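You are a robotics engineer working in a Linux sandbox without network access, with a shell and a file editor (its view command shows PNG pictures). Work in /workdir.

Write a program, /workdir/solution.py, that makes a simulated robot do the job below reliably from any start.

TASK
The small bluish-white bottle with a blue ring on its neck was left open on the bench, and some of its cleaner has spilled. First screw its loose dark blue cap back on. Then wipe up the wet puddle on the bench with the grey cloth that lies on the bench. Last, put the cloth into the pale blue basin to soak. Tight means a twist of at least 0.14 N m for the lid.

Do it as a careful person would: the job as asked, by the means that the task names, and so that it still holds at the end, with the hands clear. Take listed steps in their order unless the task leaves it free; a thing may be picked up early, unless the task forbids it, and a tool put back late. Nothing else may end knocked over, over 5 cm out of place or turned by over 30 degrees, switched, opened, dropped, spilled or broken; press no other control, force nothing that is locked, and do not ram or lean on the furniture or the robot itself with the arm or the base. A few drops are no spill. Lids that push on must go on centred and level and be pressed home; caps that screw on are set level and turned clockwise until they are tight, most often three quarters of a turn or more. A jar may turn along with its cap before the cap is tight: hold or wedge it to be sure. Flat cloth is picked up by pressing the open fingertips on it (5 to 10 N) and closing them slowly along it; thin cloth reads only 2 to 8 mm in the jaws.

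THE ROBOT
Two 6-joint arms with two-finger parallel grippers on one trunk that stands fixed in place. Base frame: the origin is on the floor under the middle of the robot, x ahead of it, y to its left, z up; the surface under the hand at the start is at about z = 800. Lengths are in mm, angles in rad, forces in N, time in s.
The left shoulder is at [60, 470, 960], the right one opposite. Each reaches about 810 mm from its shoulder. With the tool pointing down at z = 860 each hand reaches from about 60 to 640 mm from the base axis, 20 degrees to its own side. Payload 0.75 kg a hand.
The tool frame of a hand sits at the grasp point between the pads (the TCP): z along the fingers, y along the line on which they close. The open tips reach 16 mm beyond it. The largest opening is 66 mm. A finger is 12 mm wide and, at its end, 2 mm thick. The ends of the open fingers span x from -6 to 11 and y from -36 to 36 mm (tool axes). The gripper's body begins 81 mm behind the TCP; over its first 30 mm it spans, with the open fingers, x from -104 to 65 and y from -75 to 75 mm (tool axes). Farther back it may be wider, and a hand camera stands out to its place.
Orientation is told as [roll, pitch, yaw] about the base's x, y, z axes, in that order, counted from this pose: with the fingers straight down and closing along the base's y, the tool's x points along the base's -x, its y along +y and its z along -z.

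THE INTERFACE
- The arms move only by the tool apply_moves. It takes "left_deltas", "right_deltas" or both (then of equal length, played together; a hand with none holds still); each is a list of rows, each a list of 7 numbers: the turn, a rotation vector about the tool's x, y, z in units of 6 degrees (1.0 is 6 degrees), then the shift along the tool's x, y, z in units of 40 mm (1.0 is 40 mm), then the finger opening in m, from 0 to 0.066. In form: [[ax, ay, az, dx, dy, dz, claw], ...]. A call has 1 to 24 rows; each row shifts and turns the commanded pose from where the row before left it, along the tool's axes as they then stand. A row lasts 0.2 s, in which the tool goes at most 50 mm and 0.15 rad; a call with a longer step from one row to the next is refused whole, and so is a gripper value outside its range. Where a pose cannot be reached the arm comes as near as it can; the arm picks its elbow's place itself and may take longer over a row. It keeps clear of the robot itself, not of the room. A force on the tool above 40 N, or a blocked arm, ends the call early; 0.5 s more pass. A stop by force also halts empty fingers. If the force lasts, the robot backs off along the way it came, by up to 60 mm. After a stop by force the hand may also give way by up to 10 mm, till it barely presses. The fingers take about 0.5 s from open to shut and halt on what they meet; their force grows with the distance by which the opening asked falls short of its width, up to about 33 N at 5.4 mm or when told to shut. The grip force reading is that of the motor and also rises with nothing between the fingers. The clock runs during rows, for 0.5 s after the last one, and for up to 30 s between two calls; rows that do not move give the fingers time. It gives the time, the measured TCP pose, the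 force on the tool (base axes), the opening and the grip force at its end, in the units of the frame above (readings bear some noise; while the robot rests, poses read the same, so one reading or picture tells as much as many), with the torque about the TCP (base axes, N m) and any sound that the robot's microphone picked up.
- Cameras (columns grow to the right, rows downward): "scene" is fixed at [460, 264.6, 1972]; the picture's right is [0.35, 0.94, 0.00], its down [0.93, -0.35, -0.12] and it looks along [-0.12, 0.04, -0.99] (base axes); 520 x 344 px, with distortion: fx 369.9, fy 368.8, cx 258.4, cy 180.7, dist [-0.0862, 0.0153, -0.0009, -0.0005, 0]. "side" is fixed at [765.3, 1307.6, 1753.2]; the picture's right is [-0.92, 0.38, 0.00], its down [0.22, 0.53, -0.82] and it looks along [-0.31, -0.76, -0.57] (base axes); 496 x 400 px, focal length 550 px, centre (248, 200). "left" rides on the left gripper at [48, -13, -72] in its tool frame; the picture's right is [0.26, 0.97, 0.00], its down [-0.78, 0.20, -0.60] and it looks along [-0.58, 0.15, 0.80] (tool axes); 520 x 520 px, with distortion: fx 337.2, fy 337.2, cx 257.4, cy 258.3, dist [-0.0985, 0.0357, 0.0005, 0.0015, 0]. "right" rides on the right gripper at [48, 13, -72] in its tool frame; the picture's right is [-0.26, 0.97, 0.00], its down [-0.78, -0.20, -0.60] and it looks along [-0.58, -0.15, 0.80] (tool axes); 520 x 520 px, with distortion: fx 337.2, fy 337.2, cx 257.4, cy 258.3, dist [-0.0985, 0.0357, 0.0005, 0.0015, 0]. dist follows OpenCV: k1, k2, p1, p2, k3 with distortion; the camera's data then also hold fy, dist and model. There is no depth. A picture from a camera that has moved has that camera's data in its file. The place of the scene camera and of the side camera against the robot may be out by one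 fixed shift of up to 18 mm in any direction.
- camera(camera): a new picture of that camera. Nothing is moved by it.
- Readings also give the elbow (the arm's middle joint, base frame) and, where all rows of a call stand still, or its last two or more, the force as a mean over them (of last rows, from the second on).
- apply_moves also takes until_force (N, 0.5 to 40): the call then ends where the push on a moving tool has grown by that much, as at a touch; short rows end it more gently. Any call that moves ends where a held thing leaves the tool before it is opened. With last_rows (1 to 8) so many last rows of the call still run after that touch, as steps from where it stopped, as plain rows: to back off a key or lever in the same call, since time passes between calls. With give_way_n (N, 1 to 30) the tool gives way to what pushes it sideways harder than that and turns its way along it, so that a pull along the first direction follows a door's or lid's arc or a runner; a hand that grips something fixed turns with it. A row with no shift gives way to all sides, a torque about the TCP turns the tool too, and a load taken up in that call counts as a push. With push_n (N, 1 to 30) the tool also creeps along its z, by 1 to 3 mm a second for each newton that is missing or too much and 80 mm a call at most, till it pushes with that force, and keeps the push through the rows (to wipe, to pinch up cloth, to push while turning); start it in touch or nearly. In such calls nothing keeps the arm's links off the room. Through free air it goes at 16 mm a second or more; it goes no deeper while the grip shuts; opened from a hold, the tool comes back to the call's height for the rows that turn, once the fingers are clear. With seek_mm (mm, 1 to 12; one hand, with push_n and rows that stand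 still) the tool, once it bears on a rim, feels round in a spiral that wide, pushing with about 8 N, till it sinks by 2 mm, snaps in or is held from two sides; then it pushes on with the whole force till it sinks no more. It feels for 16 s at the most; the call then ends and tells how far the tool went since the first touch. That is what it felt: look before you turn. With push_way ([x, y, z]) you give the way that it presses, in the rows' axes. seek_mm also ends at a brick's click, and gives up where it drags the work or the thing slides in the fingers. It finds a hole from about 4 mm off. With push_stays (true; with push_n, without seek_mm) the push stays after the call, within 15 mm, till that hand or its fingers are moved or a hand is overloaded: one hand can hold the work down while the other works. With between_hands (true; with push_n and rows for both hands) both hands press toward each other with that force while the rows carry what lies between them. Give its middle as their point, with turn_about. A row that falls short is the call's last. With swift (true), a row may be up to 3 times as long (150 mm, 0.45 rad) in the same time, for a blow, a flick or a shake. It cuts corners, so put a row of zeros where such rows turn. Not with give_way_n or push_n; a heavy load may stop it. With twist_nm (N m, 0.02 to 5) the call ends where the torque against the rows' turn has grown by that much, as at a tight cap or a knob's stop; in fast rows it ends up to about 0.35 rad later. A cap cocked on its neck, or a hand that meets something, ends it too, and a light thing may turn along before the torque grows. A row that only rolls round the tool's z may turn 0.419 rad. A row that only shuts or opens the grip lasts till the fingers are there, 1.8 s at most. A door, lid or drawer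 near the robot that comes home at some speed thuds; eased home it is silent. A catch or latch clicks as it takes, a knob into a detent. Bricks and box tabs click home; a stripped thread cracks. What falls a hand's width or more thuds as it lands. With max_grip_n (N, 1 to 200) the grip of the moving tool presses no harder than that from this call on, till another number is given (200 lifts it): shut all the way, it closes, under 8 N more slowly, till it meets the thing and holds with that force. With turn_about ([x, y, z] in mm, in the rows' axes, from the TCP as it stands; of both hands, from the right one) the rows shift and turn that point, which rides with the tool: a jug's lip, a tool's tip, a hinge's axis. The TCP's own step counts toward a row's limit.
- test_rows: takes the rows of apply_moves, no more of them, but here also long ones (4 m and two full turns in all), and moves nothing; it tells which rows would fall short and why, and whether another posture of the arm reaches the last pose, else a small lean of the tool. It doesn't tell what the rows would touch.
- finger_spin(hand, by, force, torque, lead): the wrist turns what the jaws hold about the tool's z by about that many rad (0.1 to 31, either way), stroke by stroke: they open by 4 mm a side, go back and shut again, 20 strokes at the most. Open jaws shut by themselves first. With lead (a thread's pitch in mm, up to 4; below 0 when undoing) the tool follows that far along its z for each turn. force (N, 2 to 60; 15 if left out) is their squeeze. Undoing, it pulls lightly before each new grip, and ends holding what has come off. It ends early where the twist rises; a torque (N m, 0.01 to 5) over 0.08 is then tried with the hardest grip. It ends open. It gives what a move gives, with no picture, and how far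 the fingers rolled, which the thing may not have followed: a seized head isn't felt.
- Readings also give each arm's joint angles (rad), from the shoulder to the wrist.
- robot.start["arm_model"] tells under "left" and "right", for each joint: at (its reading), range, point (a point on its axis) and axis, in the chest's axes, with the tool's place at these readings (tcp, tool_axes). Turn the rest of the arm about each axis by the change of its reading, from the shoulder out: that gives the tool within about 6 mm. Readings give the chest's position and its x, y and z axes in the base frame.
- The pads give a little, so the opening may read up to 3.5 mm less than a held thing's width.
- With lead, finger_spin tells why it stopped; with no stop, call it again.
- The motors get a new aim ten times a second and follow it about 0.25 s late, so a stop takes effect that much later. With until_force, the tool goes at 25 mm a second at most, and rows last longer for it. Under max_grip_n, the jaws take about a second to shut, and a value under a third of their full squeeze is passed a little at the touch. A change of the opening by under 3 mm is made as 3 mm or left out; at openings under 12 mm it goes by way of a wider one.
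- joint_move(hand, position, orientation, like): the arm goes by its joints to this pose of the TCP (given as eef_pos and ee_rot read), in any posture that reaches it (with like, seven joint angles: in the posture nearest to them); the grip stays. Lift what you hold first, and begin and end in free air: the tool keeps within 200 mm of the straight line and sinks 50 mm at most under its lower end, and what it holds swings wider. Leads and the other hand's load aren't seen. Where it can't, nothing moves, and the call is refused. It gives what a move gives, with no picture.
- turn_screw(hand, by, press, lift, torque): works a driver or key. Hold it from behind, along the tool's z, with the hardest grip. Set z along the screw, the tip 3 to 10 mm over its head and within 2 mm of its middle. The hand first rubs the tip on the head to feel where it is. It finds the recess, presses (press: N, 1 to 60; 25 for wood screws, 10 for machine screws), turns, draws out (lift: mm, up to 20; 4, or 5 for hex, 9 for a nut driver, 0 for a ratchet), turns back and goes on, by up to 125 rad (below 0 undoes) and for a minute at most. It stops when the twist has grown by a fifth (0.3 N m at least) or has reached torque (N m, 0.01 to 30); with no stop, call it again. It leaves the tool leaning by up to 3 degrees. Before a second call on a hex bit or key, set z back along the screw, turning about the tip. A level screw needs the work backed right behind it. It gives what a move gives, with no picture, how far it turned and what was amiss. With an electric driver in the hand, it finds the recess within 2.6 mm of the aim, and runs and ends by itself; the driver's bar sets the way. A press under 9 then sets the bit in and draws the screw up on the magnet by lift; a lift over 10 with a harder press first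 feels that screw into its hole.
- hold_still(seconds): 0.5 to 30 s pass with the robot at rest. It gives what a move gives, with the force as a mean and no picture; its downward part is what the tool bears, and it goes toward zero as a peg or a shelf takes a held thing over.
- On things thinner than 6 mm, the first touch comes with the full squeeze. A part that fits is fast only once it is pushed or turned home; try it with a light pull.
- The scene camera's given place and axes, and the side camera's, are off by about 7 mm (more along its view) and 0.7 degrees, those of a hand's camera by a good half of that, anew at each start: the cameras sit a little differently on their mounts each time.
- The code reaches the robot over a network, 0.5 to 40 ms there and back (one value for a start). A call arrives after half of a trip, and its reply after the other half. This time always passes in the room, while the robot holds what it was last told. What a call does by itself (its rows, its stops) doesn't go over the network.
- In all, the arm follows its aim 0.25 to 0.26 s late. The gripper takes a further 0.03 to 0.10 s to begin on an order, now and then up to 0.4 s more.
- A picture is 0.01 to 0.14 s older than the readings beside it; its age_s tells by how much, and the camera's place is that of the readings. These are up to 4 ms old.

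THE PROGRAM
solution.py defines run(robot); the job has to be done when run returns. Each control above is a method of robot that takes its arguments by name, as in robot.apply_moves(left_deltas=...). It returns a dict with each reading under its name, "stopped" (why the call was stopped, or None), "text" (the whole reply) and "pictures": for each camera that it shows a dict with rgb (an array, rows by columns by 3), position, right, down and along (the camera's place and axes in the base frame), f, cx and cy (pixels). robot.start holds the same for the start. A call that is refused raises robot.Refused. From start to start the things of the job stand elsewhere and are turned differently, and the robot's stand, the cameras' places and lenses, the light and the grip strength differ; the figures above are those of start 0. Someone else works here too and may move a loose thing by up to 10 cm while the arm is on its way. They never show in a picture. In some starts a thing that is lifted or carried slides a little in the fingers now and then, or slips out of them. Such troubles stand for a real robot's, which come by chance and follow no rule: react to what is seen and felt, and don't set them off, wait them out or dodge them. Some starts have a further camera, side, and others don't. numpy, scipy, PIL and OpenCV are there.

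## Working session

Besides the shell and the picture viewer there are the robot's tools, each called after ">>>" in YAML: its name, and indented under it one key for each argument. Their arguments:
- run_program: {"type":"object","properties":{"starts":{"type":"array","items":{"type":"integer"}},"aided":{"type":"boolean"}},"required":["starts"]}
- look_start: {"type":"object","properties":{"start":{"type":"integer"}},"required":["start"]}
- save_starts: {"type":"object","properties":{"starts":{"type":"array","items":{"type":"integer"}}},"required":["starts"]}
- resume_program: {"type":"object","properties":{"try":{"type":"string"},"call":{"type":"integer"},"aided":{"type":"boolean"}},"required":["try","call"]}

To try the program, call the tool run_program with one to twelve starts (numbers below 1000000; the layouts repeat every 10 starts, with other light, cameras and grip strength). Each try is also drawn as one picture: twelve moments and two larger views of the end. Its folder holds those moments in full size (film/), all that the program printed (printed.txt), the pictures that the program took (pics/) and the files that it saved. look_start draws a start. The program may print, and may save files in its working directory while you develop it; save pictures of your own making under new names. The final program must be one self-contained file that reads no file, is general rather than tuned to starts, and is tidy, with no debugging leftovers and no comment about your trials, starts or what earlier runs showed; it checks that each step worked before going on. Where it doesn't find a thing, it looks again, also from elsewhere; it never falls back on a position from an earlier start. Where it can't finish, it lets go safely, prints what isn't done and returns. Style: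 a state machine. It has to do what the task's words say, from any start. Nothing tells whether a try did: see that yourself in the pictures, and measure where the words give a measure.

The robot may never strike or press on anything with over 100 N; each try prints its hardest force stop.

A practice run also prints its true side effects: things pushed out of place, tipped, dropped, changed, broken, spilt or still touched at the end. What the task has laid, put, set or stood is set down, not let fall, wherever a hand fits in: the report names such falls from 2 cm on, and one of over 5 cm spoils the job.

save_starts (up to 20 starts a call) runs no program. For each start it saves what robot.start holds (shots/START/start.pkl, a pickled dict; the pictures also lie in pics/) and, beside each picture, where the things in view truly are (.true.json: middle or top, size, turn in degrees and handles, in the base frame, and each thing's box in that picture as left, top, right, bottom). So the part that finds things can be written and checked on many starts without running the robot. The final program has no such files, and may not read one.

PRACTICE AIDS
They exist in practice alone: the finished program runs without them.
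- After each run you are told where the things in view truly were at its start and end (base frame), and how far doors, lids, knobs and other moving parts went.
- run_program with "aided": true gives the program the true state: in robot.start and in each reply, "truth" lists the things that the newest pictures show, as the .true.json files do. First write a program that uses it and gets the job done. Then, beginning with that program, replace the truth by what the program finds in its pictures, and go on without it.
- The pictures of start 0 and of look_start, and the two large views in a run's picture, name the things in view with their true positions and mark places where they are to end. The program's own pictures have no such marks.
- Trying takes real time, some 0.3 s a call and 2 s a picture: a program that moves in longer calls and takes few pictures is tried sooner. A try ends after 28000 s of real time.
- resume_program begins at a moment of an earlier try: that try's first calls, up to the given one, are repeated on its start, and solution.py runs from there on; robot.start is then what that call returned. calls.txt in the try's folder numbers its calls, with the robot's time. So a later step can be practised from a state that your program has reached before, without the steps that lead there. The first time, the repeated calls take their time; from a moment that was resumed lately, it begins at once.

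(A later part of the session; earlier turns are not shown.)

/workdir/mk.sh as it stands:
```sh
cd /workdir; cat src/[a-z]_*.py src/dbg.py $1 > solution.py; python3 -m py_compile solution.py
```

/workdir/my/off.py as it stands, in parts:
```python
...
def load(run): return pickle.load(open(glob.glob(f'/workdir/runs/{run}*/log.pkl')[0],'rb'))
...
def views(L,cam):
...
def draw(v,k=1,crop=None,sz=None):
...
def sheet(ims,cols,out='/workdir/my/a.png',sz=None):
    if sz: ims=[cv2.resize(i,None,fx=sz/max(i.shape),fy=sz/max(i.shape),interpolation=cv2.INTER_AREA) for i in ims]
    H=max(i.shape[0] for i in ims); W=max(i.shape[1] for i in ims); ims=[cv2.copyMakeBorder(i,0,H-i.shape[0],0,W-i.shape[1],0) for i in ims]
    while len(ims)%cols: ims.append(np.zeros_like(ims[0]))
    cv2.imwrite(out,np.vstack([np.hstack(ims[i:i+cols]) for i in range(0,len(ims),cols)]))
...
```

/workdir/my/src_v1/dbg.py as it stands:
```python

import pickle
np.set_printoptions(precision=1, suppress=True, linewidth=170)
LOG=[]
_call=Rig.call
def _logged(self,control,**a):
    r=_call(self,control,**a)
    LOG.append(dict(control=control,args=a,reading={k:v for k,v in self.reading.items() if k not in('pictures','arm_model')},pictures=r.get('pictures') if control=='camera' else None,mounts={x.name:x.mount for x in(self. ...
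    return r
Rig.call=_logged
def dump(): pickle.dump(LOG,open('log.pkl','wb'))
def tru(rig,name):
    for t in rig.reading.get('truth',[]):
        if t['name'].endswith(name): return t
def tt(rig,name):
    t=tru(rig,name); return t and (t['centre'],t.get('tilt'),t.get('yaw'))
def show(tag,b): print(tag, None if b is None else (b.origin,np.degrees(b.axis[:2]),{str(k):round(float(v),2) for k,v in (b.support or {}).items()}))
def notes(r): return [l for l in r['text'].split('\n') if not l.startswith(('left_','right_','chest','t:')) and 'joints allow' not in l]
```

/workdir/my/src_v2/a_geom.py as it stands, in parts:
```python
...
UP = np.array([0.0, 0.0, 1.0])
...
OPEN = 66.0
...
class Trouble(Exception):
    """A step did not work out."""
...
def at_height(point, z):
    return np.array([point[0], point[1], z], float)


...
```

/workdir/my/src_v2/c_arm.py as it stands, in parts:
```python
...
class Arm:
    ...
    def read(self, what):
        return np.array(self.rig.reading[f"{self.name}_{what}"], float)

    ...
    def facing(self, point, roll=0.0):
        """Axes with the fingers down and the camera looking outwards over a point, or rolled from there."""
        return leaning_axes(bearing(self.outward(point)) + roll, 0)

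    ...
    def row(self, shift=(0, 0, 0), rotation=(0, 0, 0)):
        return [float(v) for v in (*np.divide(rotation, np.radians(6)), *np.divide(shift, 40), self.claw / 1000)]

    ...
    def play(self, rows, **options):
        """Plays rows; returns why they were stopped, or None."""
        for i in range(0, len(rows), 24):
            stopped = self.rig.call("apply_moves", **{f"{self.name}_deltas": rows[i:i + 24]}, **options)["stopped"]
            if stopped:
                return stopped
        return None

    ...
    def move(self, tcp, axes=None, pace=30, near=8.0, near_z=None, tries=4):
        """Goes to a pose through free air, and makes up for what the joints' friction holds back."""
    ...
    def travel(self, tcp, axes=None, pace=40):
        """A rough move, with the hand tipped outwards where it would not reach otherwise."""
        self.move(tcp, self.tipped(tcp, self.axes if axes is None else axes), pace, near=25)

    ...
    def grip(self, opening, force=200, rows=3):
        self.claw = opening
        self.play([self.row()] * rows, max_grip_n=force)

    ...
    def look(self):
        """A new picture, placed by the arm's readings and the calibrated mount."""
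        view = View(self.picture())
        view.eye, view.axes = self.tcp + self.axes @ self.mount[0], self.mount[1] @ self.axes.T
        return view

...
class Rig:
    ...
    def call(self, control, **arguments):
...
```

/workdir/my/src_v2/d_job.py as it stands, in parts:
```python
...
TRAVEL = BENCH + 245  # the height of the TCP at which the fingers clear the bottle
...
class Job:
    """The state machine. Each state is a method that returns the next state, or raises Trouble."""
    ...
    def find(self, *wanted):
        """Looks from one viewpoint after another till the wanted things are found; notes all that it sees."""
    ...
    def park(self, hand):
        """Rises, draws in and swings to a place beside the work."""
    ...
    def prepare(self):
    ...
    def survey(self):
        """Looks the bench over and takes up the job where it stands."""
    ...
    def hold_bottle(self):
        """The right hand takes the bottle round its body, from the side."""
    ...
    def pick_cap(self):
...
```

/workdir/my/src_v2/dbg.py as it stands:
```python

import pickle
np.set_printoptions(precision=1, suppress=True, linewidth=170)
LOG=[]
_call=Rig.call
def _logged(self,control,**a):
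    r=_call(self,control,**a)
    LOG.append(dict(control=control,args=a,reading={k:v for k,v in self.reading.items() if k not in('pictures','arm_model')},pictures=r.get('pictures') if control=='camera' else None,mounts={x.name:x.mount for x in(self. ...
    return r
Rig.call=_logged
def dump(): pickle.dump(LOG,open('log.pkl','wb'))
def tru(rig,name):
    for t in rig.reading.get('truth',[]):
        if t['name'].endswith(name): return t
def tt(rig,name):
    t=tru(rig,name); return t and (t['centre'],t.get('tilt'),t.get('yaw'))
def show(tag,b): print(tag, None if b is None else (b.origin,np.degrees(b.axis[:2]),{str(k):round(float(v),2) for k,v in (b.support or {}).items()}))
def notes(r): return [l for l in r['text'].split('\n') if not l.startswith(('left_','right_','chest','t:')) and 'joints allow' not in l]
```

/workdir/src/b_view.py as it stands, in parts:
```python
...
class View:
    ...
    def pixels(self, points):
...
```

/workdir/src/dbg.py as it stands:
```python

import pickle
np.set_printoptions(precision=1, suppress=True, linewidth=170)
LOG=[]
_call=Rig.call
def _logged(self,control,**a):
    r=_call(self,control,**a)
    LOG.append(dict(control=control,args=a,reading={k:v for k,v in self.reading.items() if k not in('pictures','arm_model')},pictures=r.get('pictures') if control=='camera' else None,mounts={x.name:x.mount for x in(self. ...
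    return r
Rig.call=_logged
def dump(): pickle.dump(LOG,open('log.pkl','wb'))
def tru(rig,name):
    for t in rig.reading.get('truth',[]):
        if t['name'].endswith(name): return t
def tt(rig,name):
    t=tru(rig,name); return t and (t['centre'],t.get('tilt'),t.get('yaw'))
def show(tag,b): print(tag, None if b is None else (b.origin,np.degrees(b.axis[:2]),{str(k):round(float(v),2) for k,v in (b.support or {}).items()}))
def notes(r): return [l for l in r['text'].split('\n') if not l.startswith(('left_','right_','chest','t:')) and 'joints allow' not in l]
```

```bash
cd /workdir && python3 - <<'E'
import pickle
st=pickle.load(open('shots/0/start.pkl','rb')); print(st['arm_model']['left']['range'], st['arm_model']['left']['axis'])
E
sed '/^def run(robot)/,$d' my/full.py > my/wrap.py
cat my/wrap.py > my/f1.py; cat >> my/f1.py <<'E'
def run(robot):
    job=Job(robot); rng=np.random.default_rng(int(abs(robot.start['left_eef_pos'][0])*10))
    try:
        job.prepare(); job.survey(); job.hold_bottle()
        hand=job.left
        def rise(h):
            if h.holds=='cap':
                H=rng.choice([60,120,220]); print('drop from',H)
                h.move(h.tcp+H*UP); 
                h.claw=40; h.play([h.row((rng.normal()*4,rng.normal()*4,0),(0.03,0.05,0))]*4); h.holds=None
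                raise Trouble('dropped')
        job.rise=rise
        try: job.pick_cap()
        except Trouble as t: print(t)
        del job.rise
        hand.grip(OPEN); job.park(hand); job.find('basin')
        t=tru(job.rig,'lid'); print(t)
        for k in range(2):
            job.rig.call('hold_still',seconds=2); job.rig.call('camera',camera='scene'); t=tru(job.rig,'lid'); print(t)
        if t:
            p=np.array(t['centre'])
            for roll in (0,1.5):
                hand.travel(at_height(p,TRAVEL+20),hand.facing(p,roll)); hand.look()
    finally: dump()
E
sh mk.sh my/f1.py
```

```text
[[-3.05433, 3.05433], [-1.81514, 1.22173], [0.0, 0.0], [0.03491, 3.10669], [-3.05433, 3.05433], [-1.8326, 2.19911], [-3.05433, 3.05433]] [[0.0, 0.0, -1.0], [0.5983, 0.8012, 0.0], [0.0, 0.0, 0.0], [0.5983, 0.8012, 0.0], [-0.7718, 0.5764, -0.2685], [0.5983, 0.8012, 0.0], [0.0073, -0.0055, 1.0]]
```

>>> run_program:
  starts: [14,18,19,28,20,15]
  aided: true

```text
start 14: the program ran to its end; ended at 50 s after 40 calls; force stops 0; side effects: tile wash/cap on the floor; tile wash is still touched; picture: runs/019_start14/film.png
truly, at the start (base frame, mm): tile wash bottle middle [289.0, 17.0, 891.0], turned 124.0 degrees; square grey cloth middle [569.0, -93.0, 818.0], its own corners [[597.0, -20.0, 803.0], [528.0, -101.0, 803.0], [582.0, -242.0, 803.0], [483.0, -72.0, 804.0]], 33% lying open; pale blue basin middle [424.0, 459.0, 866.0], turned -99.0 degrees; lid middle [360.0, 120.0, 814.0], turned -90.0 degrees
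truly, at the end (base frame, mm): tile wash bottle middle [288.0, 20.0, 892.0], turned 124.0 degrees; square grey cloth middle [569.0, -93.0, 818.0], its own corners [[597.0, -20.0, 803.0], [528.0, -101.0, 803.0], [582.0, -242.0, 803.0], [483.0, -72.0, 804.0]], 33% lying open; pale blue basin middle [424.0, 459.0, 866.0], turned -99.0 degrees
truly, parts that move: yellow bench drawer slides from 0 (shut) to 330 (open) mm: 0 at the start, 0 to 0 on the way, 0 at the end; green bench drawer slides from 0 (shut) to 330 (open) mm: 0 at the start, 0 to 0 on the way, 0 at the end
== prepare t=0.0 call=0
== survey t=2.7 call=4
  seen basin [418. 466.] bottle [280.  20.] cap [353.  125.1] cloth [561.4 -89.5] puddle [466.2 106.5]
== hold_bottle t=2.7 call=5
  [8] find_bottle (array([268.2,  30.1, 947.2]), array([-1.5,  2.9]), {'ring': 1.0, 'body': 0.94, 'all': 0.95})
  [11] find_bottle (array([272.2,  28.2, 952.8]), array([-0.2,  0.1]), {'ring': 0.99, 'body': 0.93, 'all': 0.94})
  [13] find_bottle (array([274.3,  25.8, 951.7]), array([-0.5, -0.5]), {'ring': 0.98, 'body': 0.86, 'all': 0.88})
  true ([287.0, 18.0, 892.0], 0, 124.0) ([360.0, 120.0, 814.0], 0, -90.0) ([569.0, -93.0, 818.0], None, None)
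== pick_cap t=16.8 call=16
  [18] find_bottle (array([291.6,  16.8, 952.9]), array([-3. , -0.2]), {'ring': 0.97, 'body': 0.92, 'mouth': 0.74, 'all': 0.89})
  [19] find_cap (array([359.5, 112.2, 804.4]), array([4.5, 7.7]), {'body': 0.98, 'all': 0.98})
  [22] find_cap (array([360.1, 113.7, 812.1]), array([0.4, 0.7]), {'body': 0.97, 'all': 0.97})
  [24] find_cap (array([358.6, 112.8, 814.6]), array([0. , 0.5]), {'body': 0.96, 'all': 0.96})
drop from 60
  [30] apply_moves: ['heard: thud']
  true ([288.0, 20.0, 892.0], 0, 124.0) None ([569.0, -93.0, 818.0], None, None)
dropped
None
None
None

start 18: the program ran to its end; ended at 55 s after 46 calls; force stops 0; side effects: tile wash is still touched; picture: runs/019_start18/film.png
truly, at the start (base frame, mm): tile wash bottle middle [322.0, -5.0, 891.0], turned -12.0 degrees; square grey cloth middle [519.0, -93.0, 818.0], its own corners [[547.0, -20.0, 803.0], [478.0, -101.0, 803.0], [532.0, -242.0, 803.0], [433.0, -72.0, 804.0]], 33% lying open; pale blue basin middle [406.0, 482.0, 866.0], turned 8.0 degrees; lid middle [310.0, 120.0, 814.0], turned -90.0 degrees
truly, at the end (base frame, mm): tile wash bottle middle [326.0, -7.0, 891.0], turned -14.0 degrees; square grey cloth middle [519.0, -93.0, 818.0], its own corners [[547.0, -20.0, 803.0], [478.0, -101.0, 803.0], [532.0, -242.0, 803.0], [433.0, -72.0, 804.0]], 33% lying open; pale blue basin middle [406.0, 482.0, 866.0], turned 8.0 degrees; lid middle [317.0, 129.0, 814.0], turned -88.0 degrees
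== prepare t=0.0 call=0
== survey t=3.8 call=4
  seen basin [398.9 476.6] bottle [320.   -2.5] cap [306.7 122.1] cloth [509.6 -84.6] puddle [419.1 101. ]
== hold_bottle t=3.8 call=5
  [8] find_bottle (array([338.2, -16.3, 964.2]), array([ 0.3, -0.8]), {'ring': 1.0, 'body': 0.96, 'all': 0.97})
  [11] find_bottle (array([335.9, -14.5, 961.8]), array([ 0. , -0.1]), {'ring': 0.99, 'body': 0.96, 'all': 0.97})
  [13] find_bottle (array([333.4, -13.5, 960.7]), array([-0. , -0.3]), {'ring': 0.98, 'body': 0.92, 'all': 0.93})
  true ([325.0, -7.0, 891.0], 0, -13.0) ([310.0, 120.0, 814.0], 0, -90.0) ([519.0, -93.0, 818.0], None, None)
== pick_cap t=19.5 call=18
  [20] find_bottle (array([331.6, -12.3, 957.7]), array([1.6, 1.6]), {'ring': 0.99, 'body': 0.93, 'mouth': 0.87, 'all': 0.93})
  [21] find_cap (array([308.8, 114.2, 808. ]), array([-0.8,  8.7]), {'body': 0.99, 'all': 0.99})
  [25] find_cap (array([307.1, 117.4, 813. ]), array([0.2, 0.5]), {'body': 0.96, 'all': 0.96})
  [28] find_cap (array([307. , 118.6, 815.3]), array([-0.5,  0.8]), {'body': 0.95, 'all': 0.95})
drop from 220
  [34] apply_moves: ['heard: thud']
  true ([325.0, -7.0, 892.0], 0, -14.0) ([317.0, 129.0, 814.0], 0, -88.0) ([519.0, -93.0, 818.0], None, None)
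dropped
{'name': 'lid', 'centre': [317.0, 129.0, 814.0], 'size': [28.0, 28.0, 28.0], 'yaw': -88.0, 'tilt': 0, 'foot_top_z': [800.0, 828.0]}
{'name': 'lid', 'centre': [317.0, 129.0, 814.0], 'size': [28.0, 28.0, 28.0], 'yaw': -88.0, 'tilt': 0, 'foot_top_z': [800.0, 828.0]}
{'name': 'lid', 'centre': [317.0, 129.0, 814.0], 'size': [28.0, 28.0, 28.0], 'yaw': -88.0, 'tilt': 0, 'foot_top_z': [800.0, 828.0]}

start 19: the program ran to its end; ended at 53 s after 43 calls; force stops 0; side effects: tile wash is still touched; picture: runs/019_start19/film.png
truly, at the start (base frame, mm): tile wash bottle middle [328.0, 17.0, 891.0], turned 3.0 degrees; square grey cloth middle [569.0, -43.0, 818.0], its own corners [[597.0, 30.0, 803.0], [528.0, -51.0, 803.0], [582.0, -192.0, 803.0], [483.0, -22.0, 804.0]], 33% lying open; pale blue basin middle [464.0, 461.0, 866.0], turned 179.0 degrees; lid middle [360.0, 170.0, 814.0], turned -90.0 degrees
truly, at the end (base frame, mm): tile wash bottle middle [329.0, 18.0, 892.0], turned 3.0 degrees; square grey cloth middle [569.0, -43.0, 818.0], its own corners [[597.0, 30.0, 803.0], [528.0, -51.0, 803.0], [582.0, -192.0, 803.0], [483.0, -22.0, 804.0]], 33% lying open; pale blue basin middle [464.0, 461.0, 866.0], turned 179.0 degrees; lid middle [339.0, 145.0, 814.0], turned -39.0 degrees
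truly, parts that move: yellow bench drawer slides from 0 (shut) to 330 (open) mm: 0 at the start, 0 to 0 on the way, 0 at the end; green bench drawer slides from 0 (shut) to 330 (open) mm: 0 at the start, 0 to 0 on the way, 0 at the end
== prepare t=0.0 call=0
== survey t=2.6 call=4
  seen basin [461.1 463.1] bottle [320.  15.] cap [354.1 173. ] cloth [559.4 -47.5] puddle [466.7 152.2]
== hold_bottle t=2.6 call=5
  [8] find_bottle (array([337.9,  14. , 956.5]), array([ 2.9, -1. ]), {'ring': 0.99, 'body': 0.96, 'all': 0.96})
  [10] find_bottle (array([335.5,  15.7, 960.8]), array([-0.1, -0.3]), {'ring': 1.0, 'body': 0.97, 'all': 0.98})
  [12] find_bottle (array([333.6,  17.9, 958.9]), array([-0.4, -0.4]), {'ring': 0.98, 'body': 0.89, 'all': 0.91})
  true ([329.0, 17.0, 891.0], 0, 3.0) ([360.0, 170.0, 814.0], 0, -90.0) ([569.0, -43.0, 818.0], None, None)
== pick_cap t=16.9 call=16
  [18] find_bottle (array([328. ,  10.1, 960.2]), array([2.3, 1.5]), {'ring': 0.98, 'body': 0.96, 'mouth': 0.75, 'all': 0.91})
  [19] find_cap (array([356.2, 167.8, 806.7]), array([0.9, 7.8]), {'body': 0.99, 'all': 0.99})
  [22] find_cap (array([356.4, 169.3, 809.8]), array([0.2, 1.1]), {'body': 0.95, 'all': 0.95})
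  [24] find_cap (array([357. , 171.7, 812.1]), array([-0.3,  0.8]), {'body': 0.93, 'all': 0.93})
drop from 120
  [30] apply_moves: ['heard: thud']
  true ([329.0, 18.0, 892.0], 0, 3.0) ([339.0, 144.0, 814.0], 90, -39.0) ([569.0, -43.0, 818.0], None, None)
dropped
{'name': 'lid', 'centre': [339.0, 145.0, 814.0], 'size': [28.0, 28.0, 28.0], 'yaw': -39.0, 'tilt': 90, 'foot_top_z': [795.0, 833.0]}
{'name': 'lid', 'centre': [339.0, 145.0, 814.0], 'size': [28.0, 28.0, 28.0], 'yaw': -39.0, 'tilt': 90, 'foot_top_z': [795.0, 833.0]}
{'name': 'lid', 'centre': [339.0, 145.0, 814.0], 'size': [28.0, 28.0, 28.0], 'yaw': -39.0, 'tilt': 90, 'foot_top_z': [795.0, 833.0]}

start 28: the program ran to its end; ended at 56 s after 48 calls; force stops 0; side effects: tile wash is still touched; picture: runs/019_start28/film.png
truly, at the start (base frame, mm): tile wash bottle middle [322.0, -5.0, 891.0], turned -12.0 degrees; square grey cloth middle [519.0, -93.0, 818.0], its own corners [[547.0, -20.0, 803.0], [478.0, -101.0, 803.0], [532.0, -242.0, 803.0], [433.0, -72.0, 804.0]], 33% lying open; pale blue basin middle [406.0, 482.0, 866.0], turned 8.0 degrees; lid middle [310.0, 120.0, 814.0], turned -90.0 degrees
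truly, at the end (base frame, mm): tile wash bottle middle [324.0, -4.0, 891.0], turned -12.0 degrees; square grey cloth middle [519.0, -93.0, 818.0], its own corners [[547.0, -20.0, 803.0], [478.0, -101.0, 803.0], [532.0, -242.0, 803.0], [433.0, -72.0, 804.0]], 33% lying open; pale blue basin middle [406.0, 482.0, 866.0], turned 8.0 degrees; lid middle [311.0, 121.0, 814.0], turned -89.0 degrees
== prepare t=0.0 call=0
== survey t=2.6 call=4
  seen basin [396.7 487.3] bottle [315.   0.] cap [302.7 127.3] cloth [511.1 -85.7] puddle [417.6 106. ]
== hold_bottle t=2.6 call=5
  [8] find_bottle (array([336.9, -15.5, 963.7]), array([ 0.3, -0.6]), {'ring': 0.99, 'body': 0.95, 'all': 0.96})
  [11] find_bottle (array([334.5, -14.7, 962.2]), array([-0.2, -0.3]), {'ring': 1.0, 'body': 0.96, 'all': 0.97})
  [13] find_bottle (array([332.6, -14.3, 960.9]), array([-0. , -0.3]), {'ring': 0.97, 'body': 0.88, 'all': 0.89})
  true ([323.0, -5.0, 891.0], 0, -12.0) ([310.0, 120.0, 814.0], 0, -90.0) ([519.0, -93.0, 818.0], None, None)
== pick_cap t=16.8 call=16
  [18] find_bottle (array([330.5,  -9.9, 959.7]), array([1.2, 2.1]), {'ring': 0.99, 'body': 0.94, 'mouth': 0.76, 'all': 0.92})
  [19] find_cap (array([308.6, 116.4, 806.5]), array([-0.9,  7.7]), {'body': 0.99, 'all': 0.99})
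  [22] find_cap (array([309.1, 118.5, 810.8]), array([-11. ,  -2.2]), {'body': 0.94, 'all': 0.94})
  [24] find_cap (array([307.2, 118.7, 814.7]), array([-0.3,  0.1]), {'body': 0.95, 'all': 0.95})
drop from 60
  true ([324.0, -4.0, 892.0], 0, -12.0) ([311.0, 121.0, 814.0], 0, -89.0) ([519.0, -93.0, 818.0], None, None)
dropped
{'name': 'lid', 'centre': [311.0, 121.0, 814.0], 'size': [28.0, 28.0, 28.0], 'yaw': -89.0, 'tilt': 0, 'foot_top_z': [800.0, 828.0]}
{'name': 'lid', 'centre': [311.0, 121.0, 814.0], 'size': [28.0, 28.0, 28.0], 'yaw': -89.0, 'tilt': 0, 'foot_top_z': [800.0, 828.0]}
{'name': 'lid', 'centre': [311.0, 121.0, 814.0], 'size': [28.0, 28.0, 28.0], 'yaw': -89.0, 'tilt': 0, 'foot_top_z': [800.0, 828.0]}

start 20: the program ran to its end; ended at 53 s after 45 calls; force stops 0; side effects: tile wash is still touched; picture: runs/019_start20/film.png
truly, at the start (base frame, mm): tile wash bottle middle [286.0, 29.0, 891.0], turned -147.0 degrees; square grey cloth middle [519.0, -43.0, 818.0], its own corners [[547.0, 30.0, 803.0], [478.0, -51.0, 803.0], [532.0, -192.0, 803.0], [433.0, -22.0, 804.0]], 33% lying open; pale blue basin middle [469.0, 518.0, 866.0], turned -17.0 degrees; lid middle [310.0, 170.0, 814.0], turned -90.0 degrees
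truly, at the end (base frame, mm): tile wash bottle middle [288.0, 31.0, 892.0], turned -147.0 degrees; square grey cloth middle [519.0, -43.0, 818.0], its own corners [[547.0, 30.0, 803.0], [478.0, -51.0, 803.0], [532.0, -192.0, 803.0], [433.0, -22.0, 804.0]], 33% lying open; pale blue basin middle [469.0, 518.0, 866.0], turned -17.0 degrees; lid middle [308.0, 169.0, 814.0], turned -91.0 degrees; green bench drawer middle [404.0, 200.0, 669.0], slid to 0.0 (shut 0.0, open 330.0)
truly, parts that move: green bench drawer slides from 0 (shut) to 330 (open) mm: 0 at the start, 0 to 0 on the way, 0 at the end
== prepare t=0.0 call=0
== survey t=2.5 call=4
  seen basin [472.4 501.9] bottle [287.5  17.5] cap [311.2 158.9] cloth [517.  -52.4] puddle [424.  138.3]
== hold_bottle t=2.5 call=5
  [9] find_bottle (array([299.4,  21.5, 960.1]), array([0.3, 0.1]), {'ring': 1.0, 'body': 0.95, 'all': 0.96})
  [12] find_bottle (array([296.4,  21.9, 959.9]), array([-0.2, -0.7]), {'ring': 0.99, 'body': 0.94, 'all': 0.95})
  [14] find_bottle (array([295.3,  23.3, 959. ]), array([ 0.1, -0. ]), {'ring': 0.96, 'body': 0.92, 'all': 0.93})
  true ([287.0, 30.0, 892.0], 1, -147.0) ([310.0, 170.0, 814.0], 0, -90.0) ([519.0, -43.0, 818.0], None, None)
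== pick_cap t=17.3 call=17
  [19] find_bottle (array([278.1,  46.5, 946.2]), array([-0. , -3.2]), {'ring': 0.99, 'body': 0.92, 'mouth': 0.75, 'all': 0.9})
  [20] find_cap (array([318.2, 175.9, 810.6]), array([-5.5,  7.3]), {'body': 0.98, 'all': 0.98})
  [23] find_cap (array([316.8, 176.6, 809.1]), array([-13.4,  -3.1]), {'body': 0.94, 'all': 0.94})
  [25] find_cap (array([312.4, 176.2, 812.9]), array([0.2, 0.4]), {'body': 0.95, 'all': 0.95})
drop from 120
  [32] apply_moves: ['heard: thud']
  true ([288.0, 31.0, 892.0], 1, -147.0) ([308.0, 169.0, 814.0], 0, -91.0) ([519.0, -43.0, 818.0], None, None)
dropped
{'name': 'lid', 'centre': [308.0, 169.0, 814.0], 'size': [28.0, 28.0, 28.0], 'yaw': -91.0, 'tilt': 0, 'foot_top_z': [800.0, 828.0]}
{'name': 'lid', 'centre': [308.0, 169.0, 814.0], 'size': [28.0, 28.0, 28.0], 'yaw': -91.0, 'tilt': 0, 'foot_top_z': [800.0, 828.0]}
{'name': 'lid', 'centre': [308.0, 169.0, 814.0], 'size': [28.0, 28.0, 28.0], 'yaw': -91.0, 'tilt': 0, 'foot_top_z': [800.0, 828.0]}

start 15: the program ran to its end; ended at 54 s after 47 calls; force stops 0; side effects: tile wash is still touched; picture: runs/019_start15/film.png
truly, at the start (base frame, mm): tile wash bottle middle [314.0, 76.0, 891.0], turned 118.0 degrees; square grey cloth middle [519.0, -43.0, 818.0], its own corners [[547.0, 30.0, 803.0], [478.0, -51.0, 803.0], [532.0, -192.0, 803.0], [433.0, -22.0, 804.0]], 33% lying open; pale blue basin middle [511.0, 402.0, 866.0], turned -91.0 degrees; lid middle [310.0, 170.0, 814.0], turned -90.0 degrees
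truly, at the end (base frame, mm): tile wash bottle middle [315.0, 77.0, 892.0], turned 118.0 degrees; square grey cloth middle [519.0, -43.0, 818.0], its own corners [[547.0, 30.0, 803.0], [478.0, -51.0, 803.0], [532.0, -192.0, 803.0], [433.0, -22.0, 804.0]], 33% lying open; pale blue basin middle [511.0, 402.0, 866.0], turned -91.0 degrees; lid middle [309.0, 169.0, 814.0], turned -90.0 degrees; green bench drawer middle [404.0, 200.0, 669.0], slid to 0.0 (shut 0.0, open 330.0)
truly, parts that move: green bench drawer slides from 0 (shut) to 330 (open) mm: 0 at the start, 0 to 0 on the way, 0 at the end; yellow bench drawer slides from 0 (shut) to 330 (open) mm: 0 at the start, 0 to 0 on the way, 0 at the end
== prepare t=0.0 call=0
== survey t=2.6 call=4
  seen basin [493.9 388.1] bottle [300.   67.5] cap [297.9 160.9] cloth [500.2 -54.3] puddle [409.  138.7]
== hold_bottle t=2.6 call=5
  [8] find_bottle (array([318. ,  70.7, 960.1]), array([ 1.7, -0.1]), {'ring': 1.0, 'body': 0.93, 'all': 0.94})
  [11] find_bottle (array([315.7,  71.4, 961.6]), array([-0.4, -0.5]), {'ring': 1.0, 'body': 0.94, 'all': 0.95})
  [13] find_bottle (array([315.3,  72.1, 959.6]), array([-0.1, -0.3]), {'ring': 0.98, 'body': 0.92, 'all': 0.93})
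  true ([315.0, 76.0, 892.0], 0, 118.0) ([310.0, 170.0, 814.0], 0, -90.0) ([519.0, -43.0, 818.0], None, None)
== pick_cap t=16.9 call=16
  [18] find_bottle (array([314.7,  86.3, 950.8]), array([ 1.2, -2.2]), {'ring': 1.0, 'body': 0.94, 'mouth': 0.78, 'all': 0.92})
  [19] find_cap (array([313.8, 174.7, 808.7]), array([-2. ,  5.9]), {'body': 1.0, 'all': 1.0})
  [22] find_cap (array([316.1, 174.7, 810.4]), array([-14.1,   2.4]), {'body': 0.95, 'all': 0.95})
  [24] find_cap (array([312.4, 176.2, 813.7]), array([0. , 0.6]), {'body': 0.94, 'all': 0.94})
drop from 60
  true ([315.0, 77.0, 892.0], 0, 118.0) ([309.0, 169.0, 814.0], 0, -90.0) ([519.0, -43.0, 818.0], None, None)
dropped
{'name': 'lid', 'centre': [309.0, 169.0, 814.0], 'size': [28.0, 28.0, 28.0], 'yaw': -90.0, 'tilt': 0, 'foot_top_z': [800.0, 828.0]}
{'name': 'lid', 'centre': [309.0, 169.0, 814.0], 'size': [28.0, 28.0, 28.0], 'yaw': -90.0, 'tilt': 0, 'foot_top_z': [800.0, 828.0]}
{'name': 'lid', 'centre': [309.0, 169.0, 814.0], 'size': [28.0, 28.0, 28.0], 'yaw': -90.0, 'tilt': 0, 'foot_top_z': [800.0, 828.0]}
```

```bash
cd /workdir && cat > my/t.py <<'E'
exec(open('/workdir/my/off.py').read())
ims=[]
for run in ('019_start19','019_start18'):
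    L=load(run)
    for v in views(L,'left')[-2:]+views(L,'scene')[-1:]:
        T={t['name'].split()[-1]:t for t in v.e['reading'].get('truth',[])}
        v.last=[(v.pixels(np.array(T['lid']['centre'])),'')]; ims.append(draw(v,3,420))
sheet(ims,3)
E
python3 my/t.py; ls runs | tail -8; grep -n "first_reaches\|bluer" src/b_view.py
```

```text
018_start26
018_start28
019_start14
019_start15
019_start18
019_start19
019_start20
019_start28
19:        self.bluer = (self.blue - around).astype(np.float32)
20:        self.band = cv2.GaussianBlur(np.clip(self.bluer - 0.08, 0, 0.35), (0, 0), 1.5)
46:        self.bluer[self.covered > 0] = 0
198:def best_fit(view, guess, curves, ranges, tip, first_reaches=()):
204:            for start in starts for first in {(), first_reaches}]
211:    for blob in blobs_of(ndimage.binary_closing(view.bluer > 0.11, iterations=2), 30):
```

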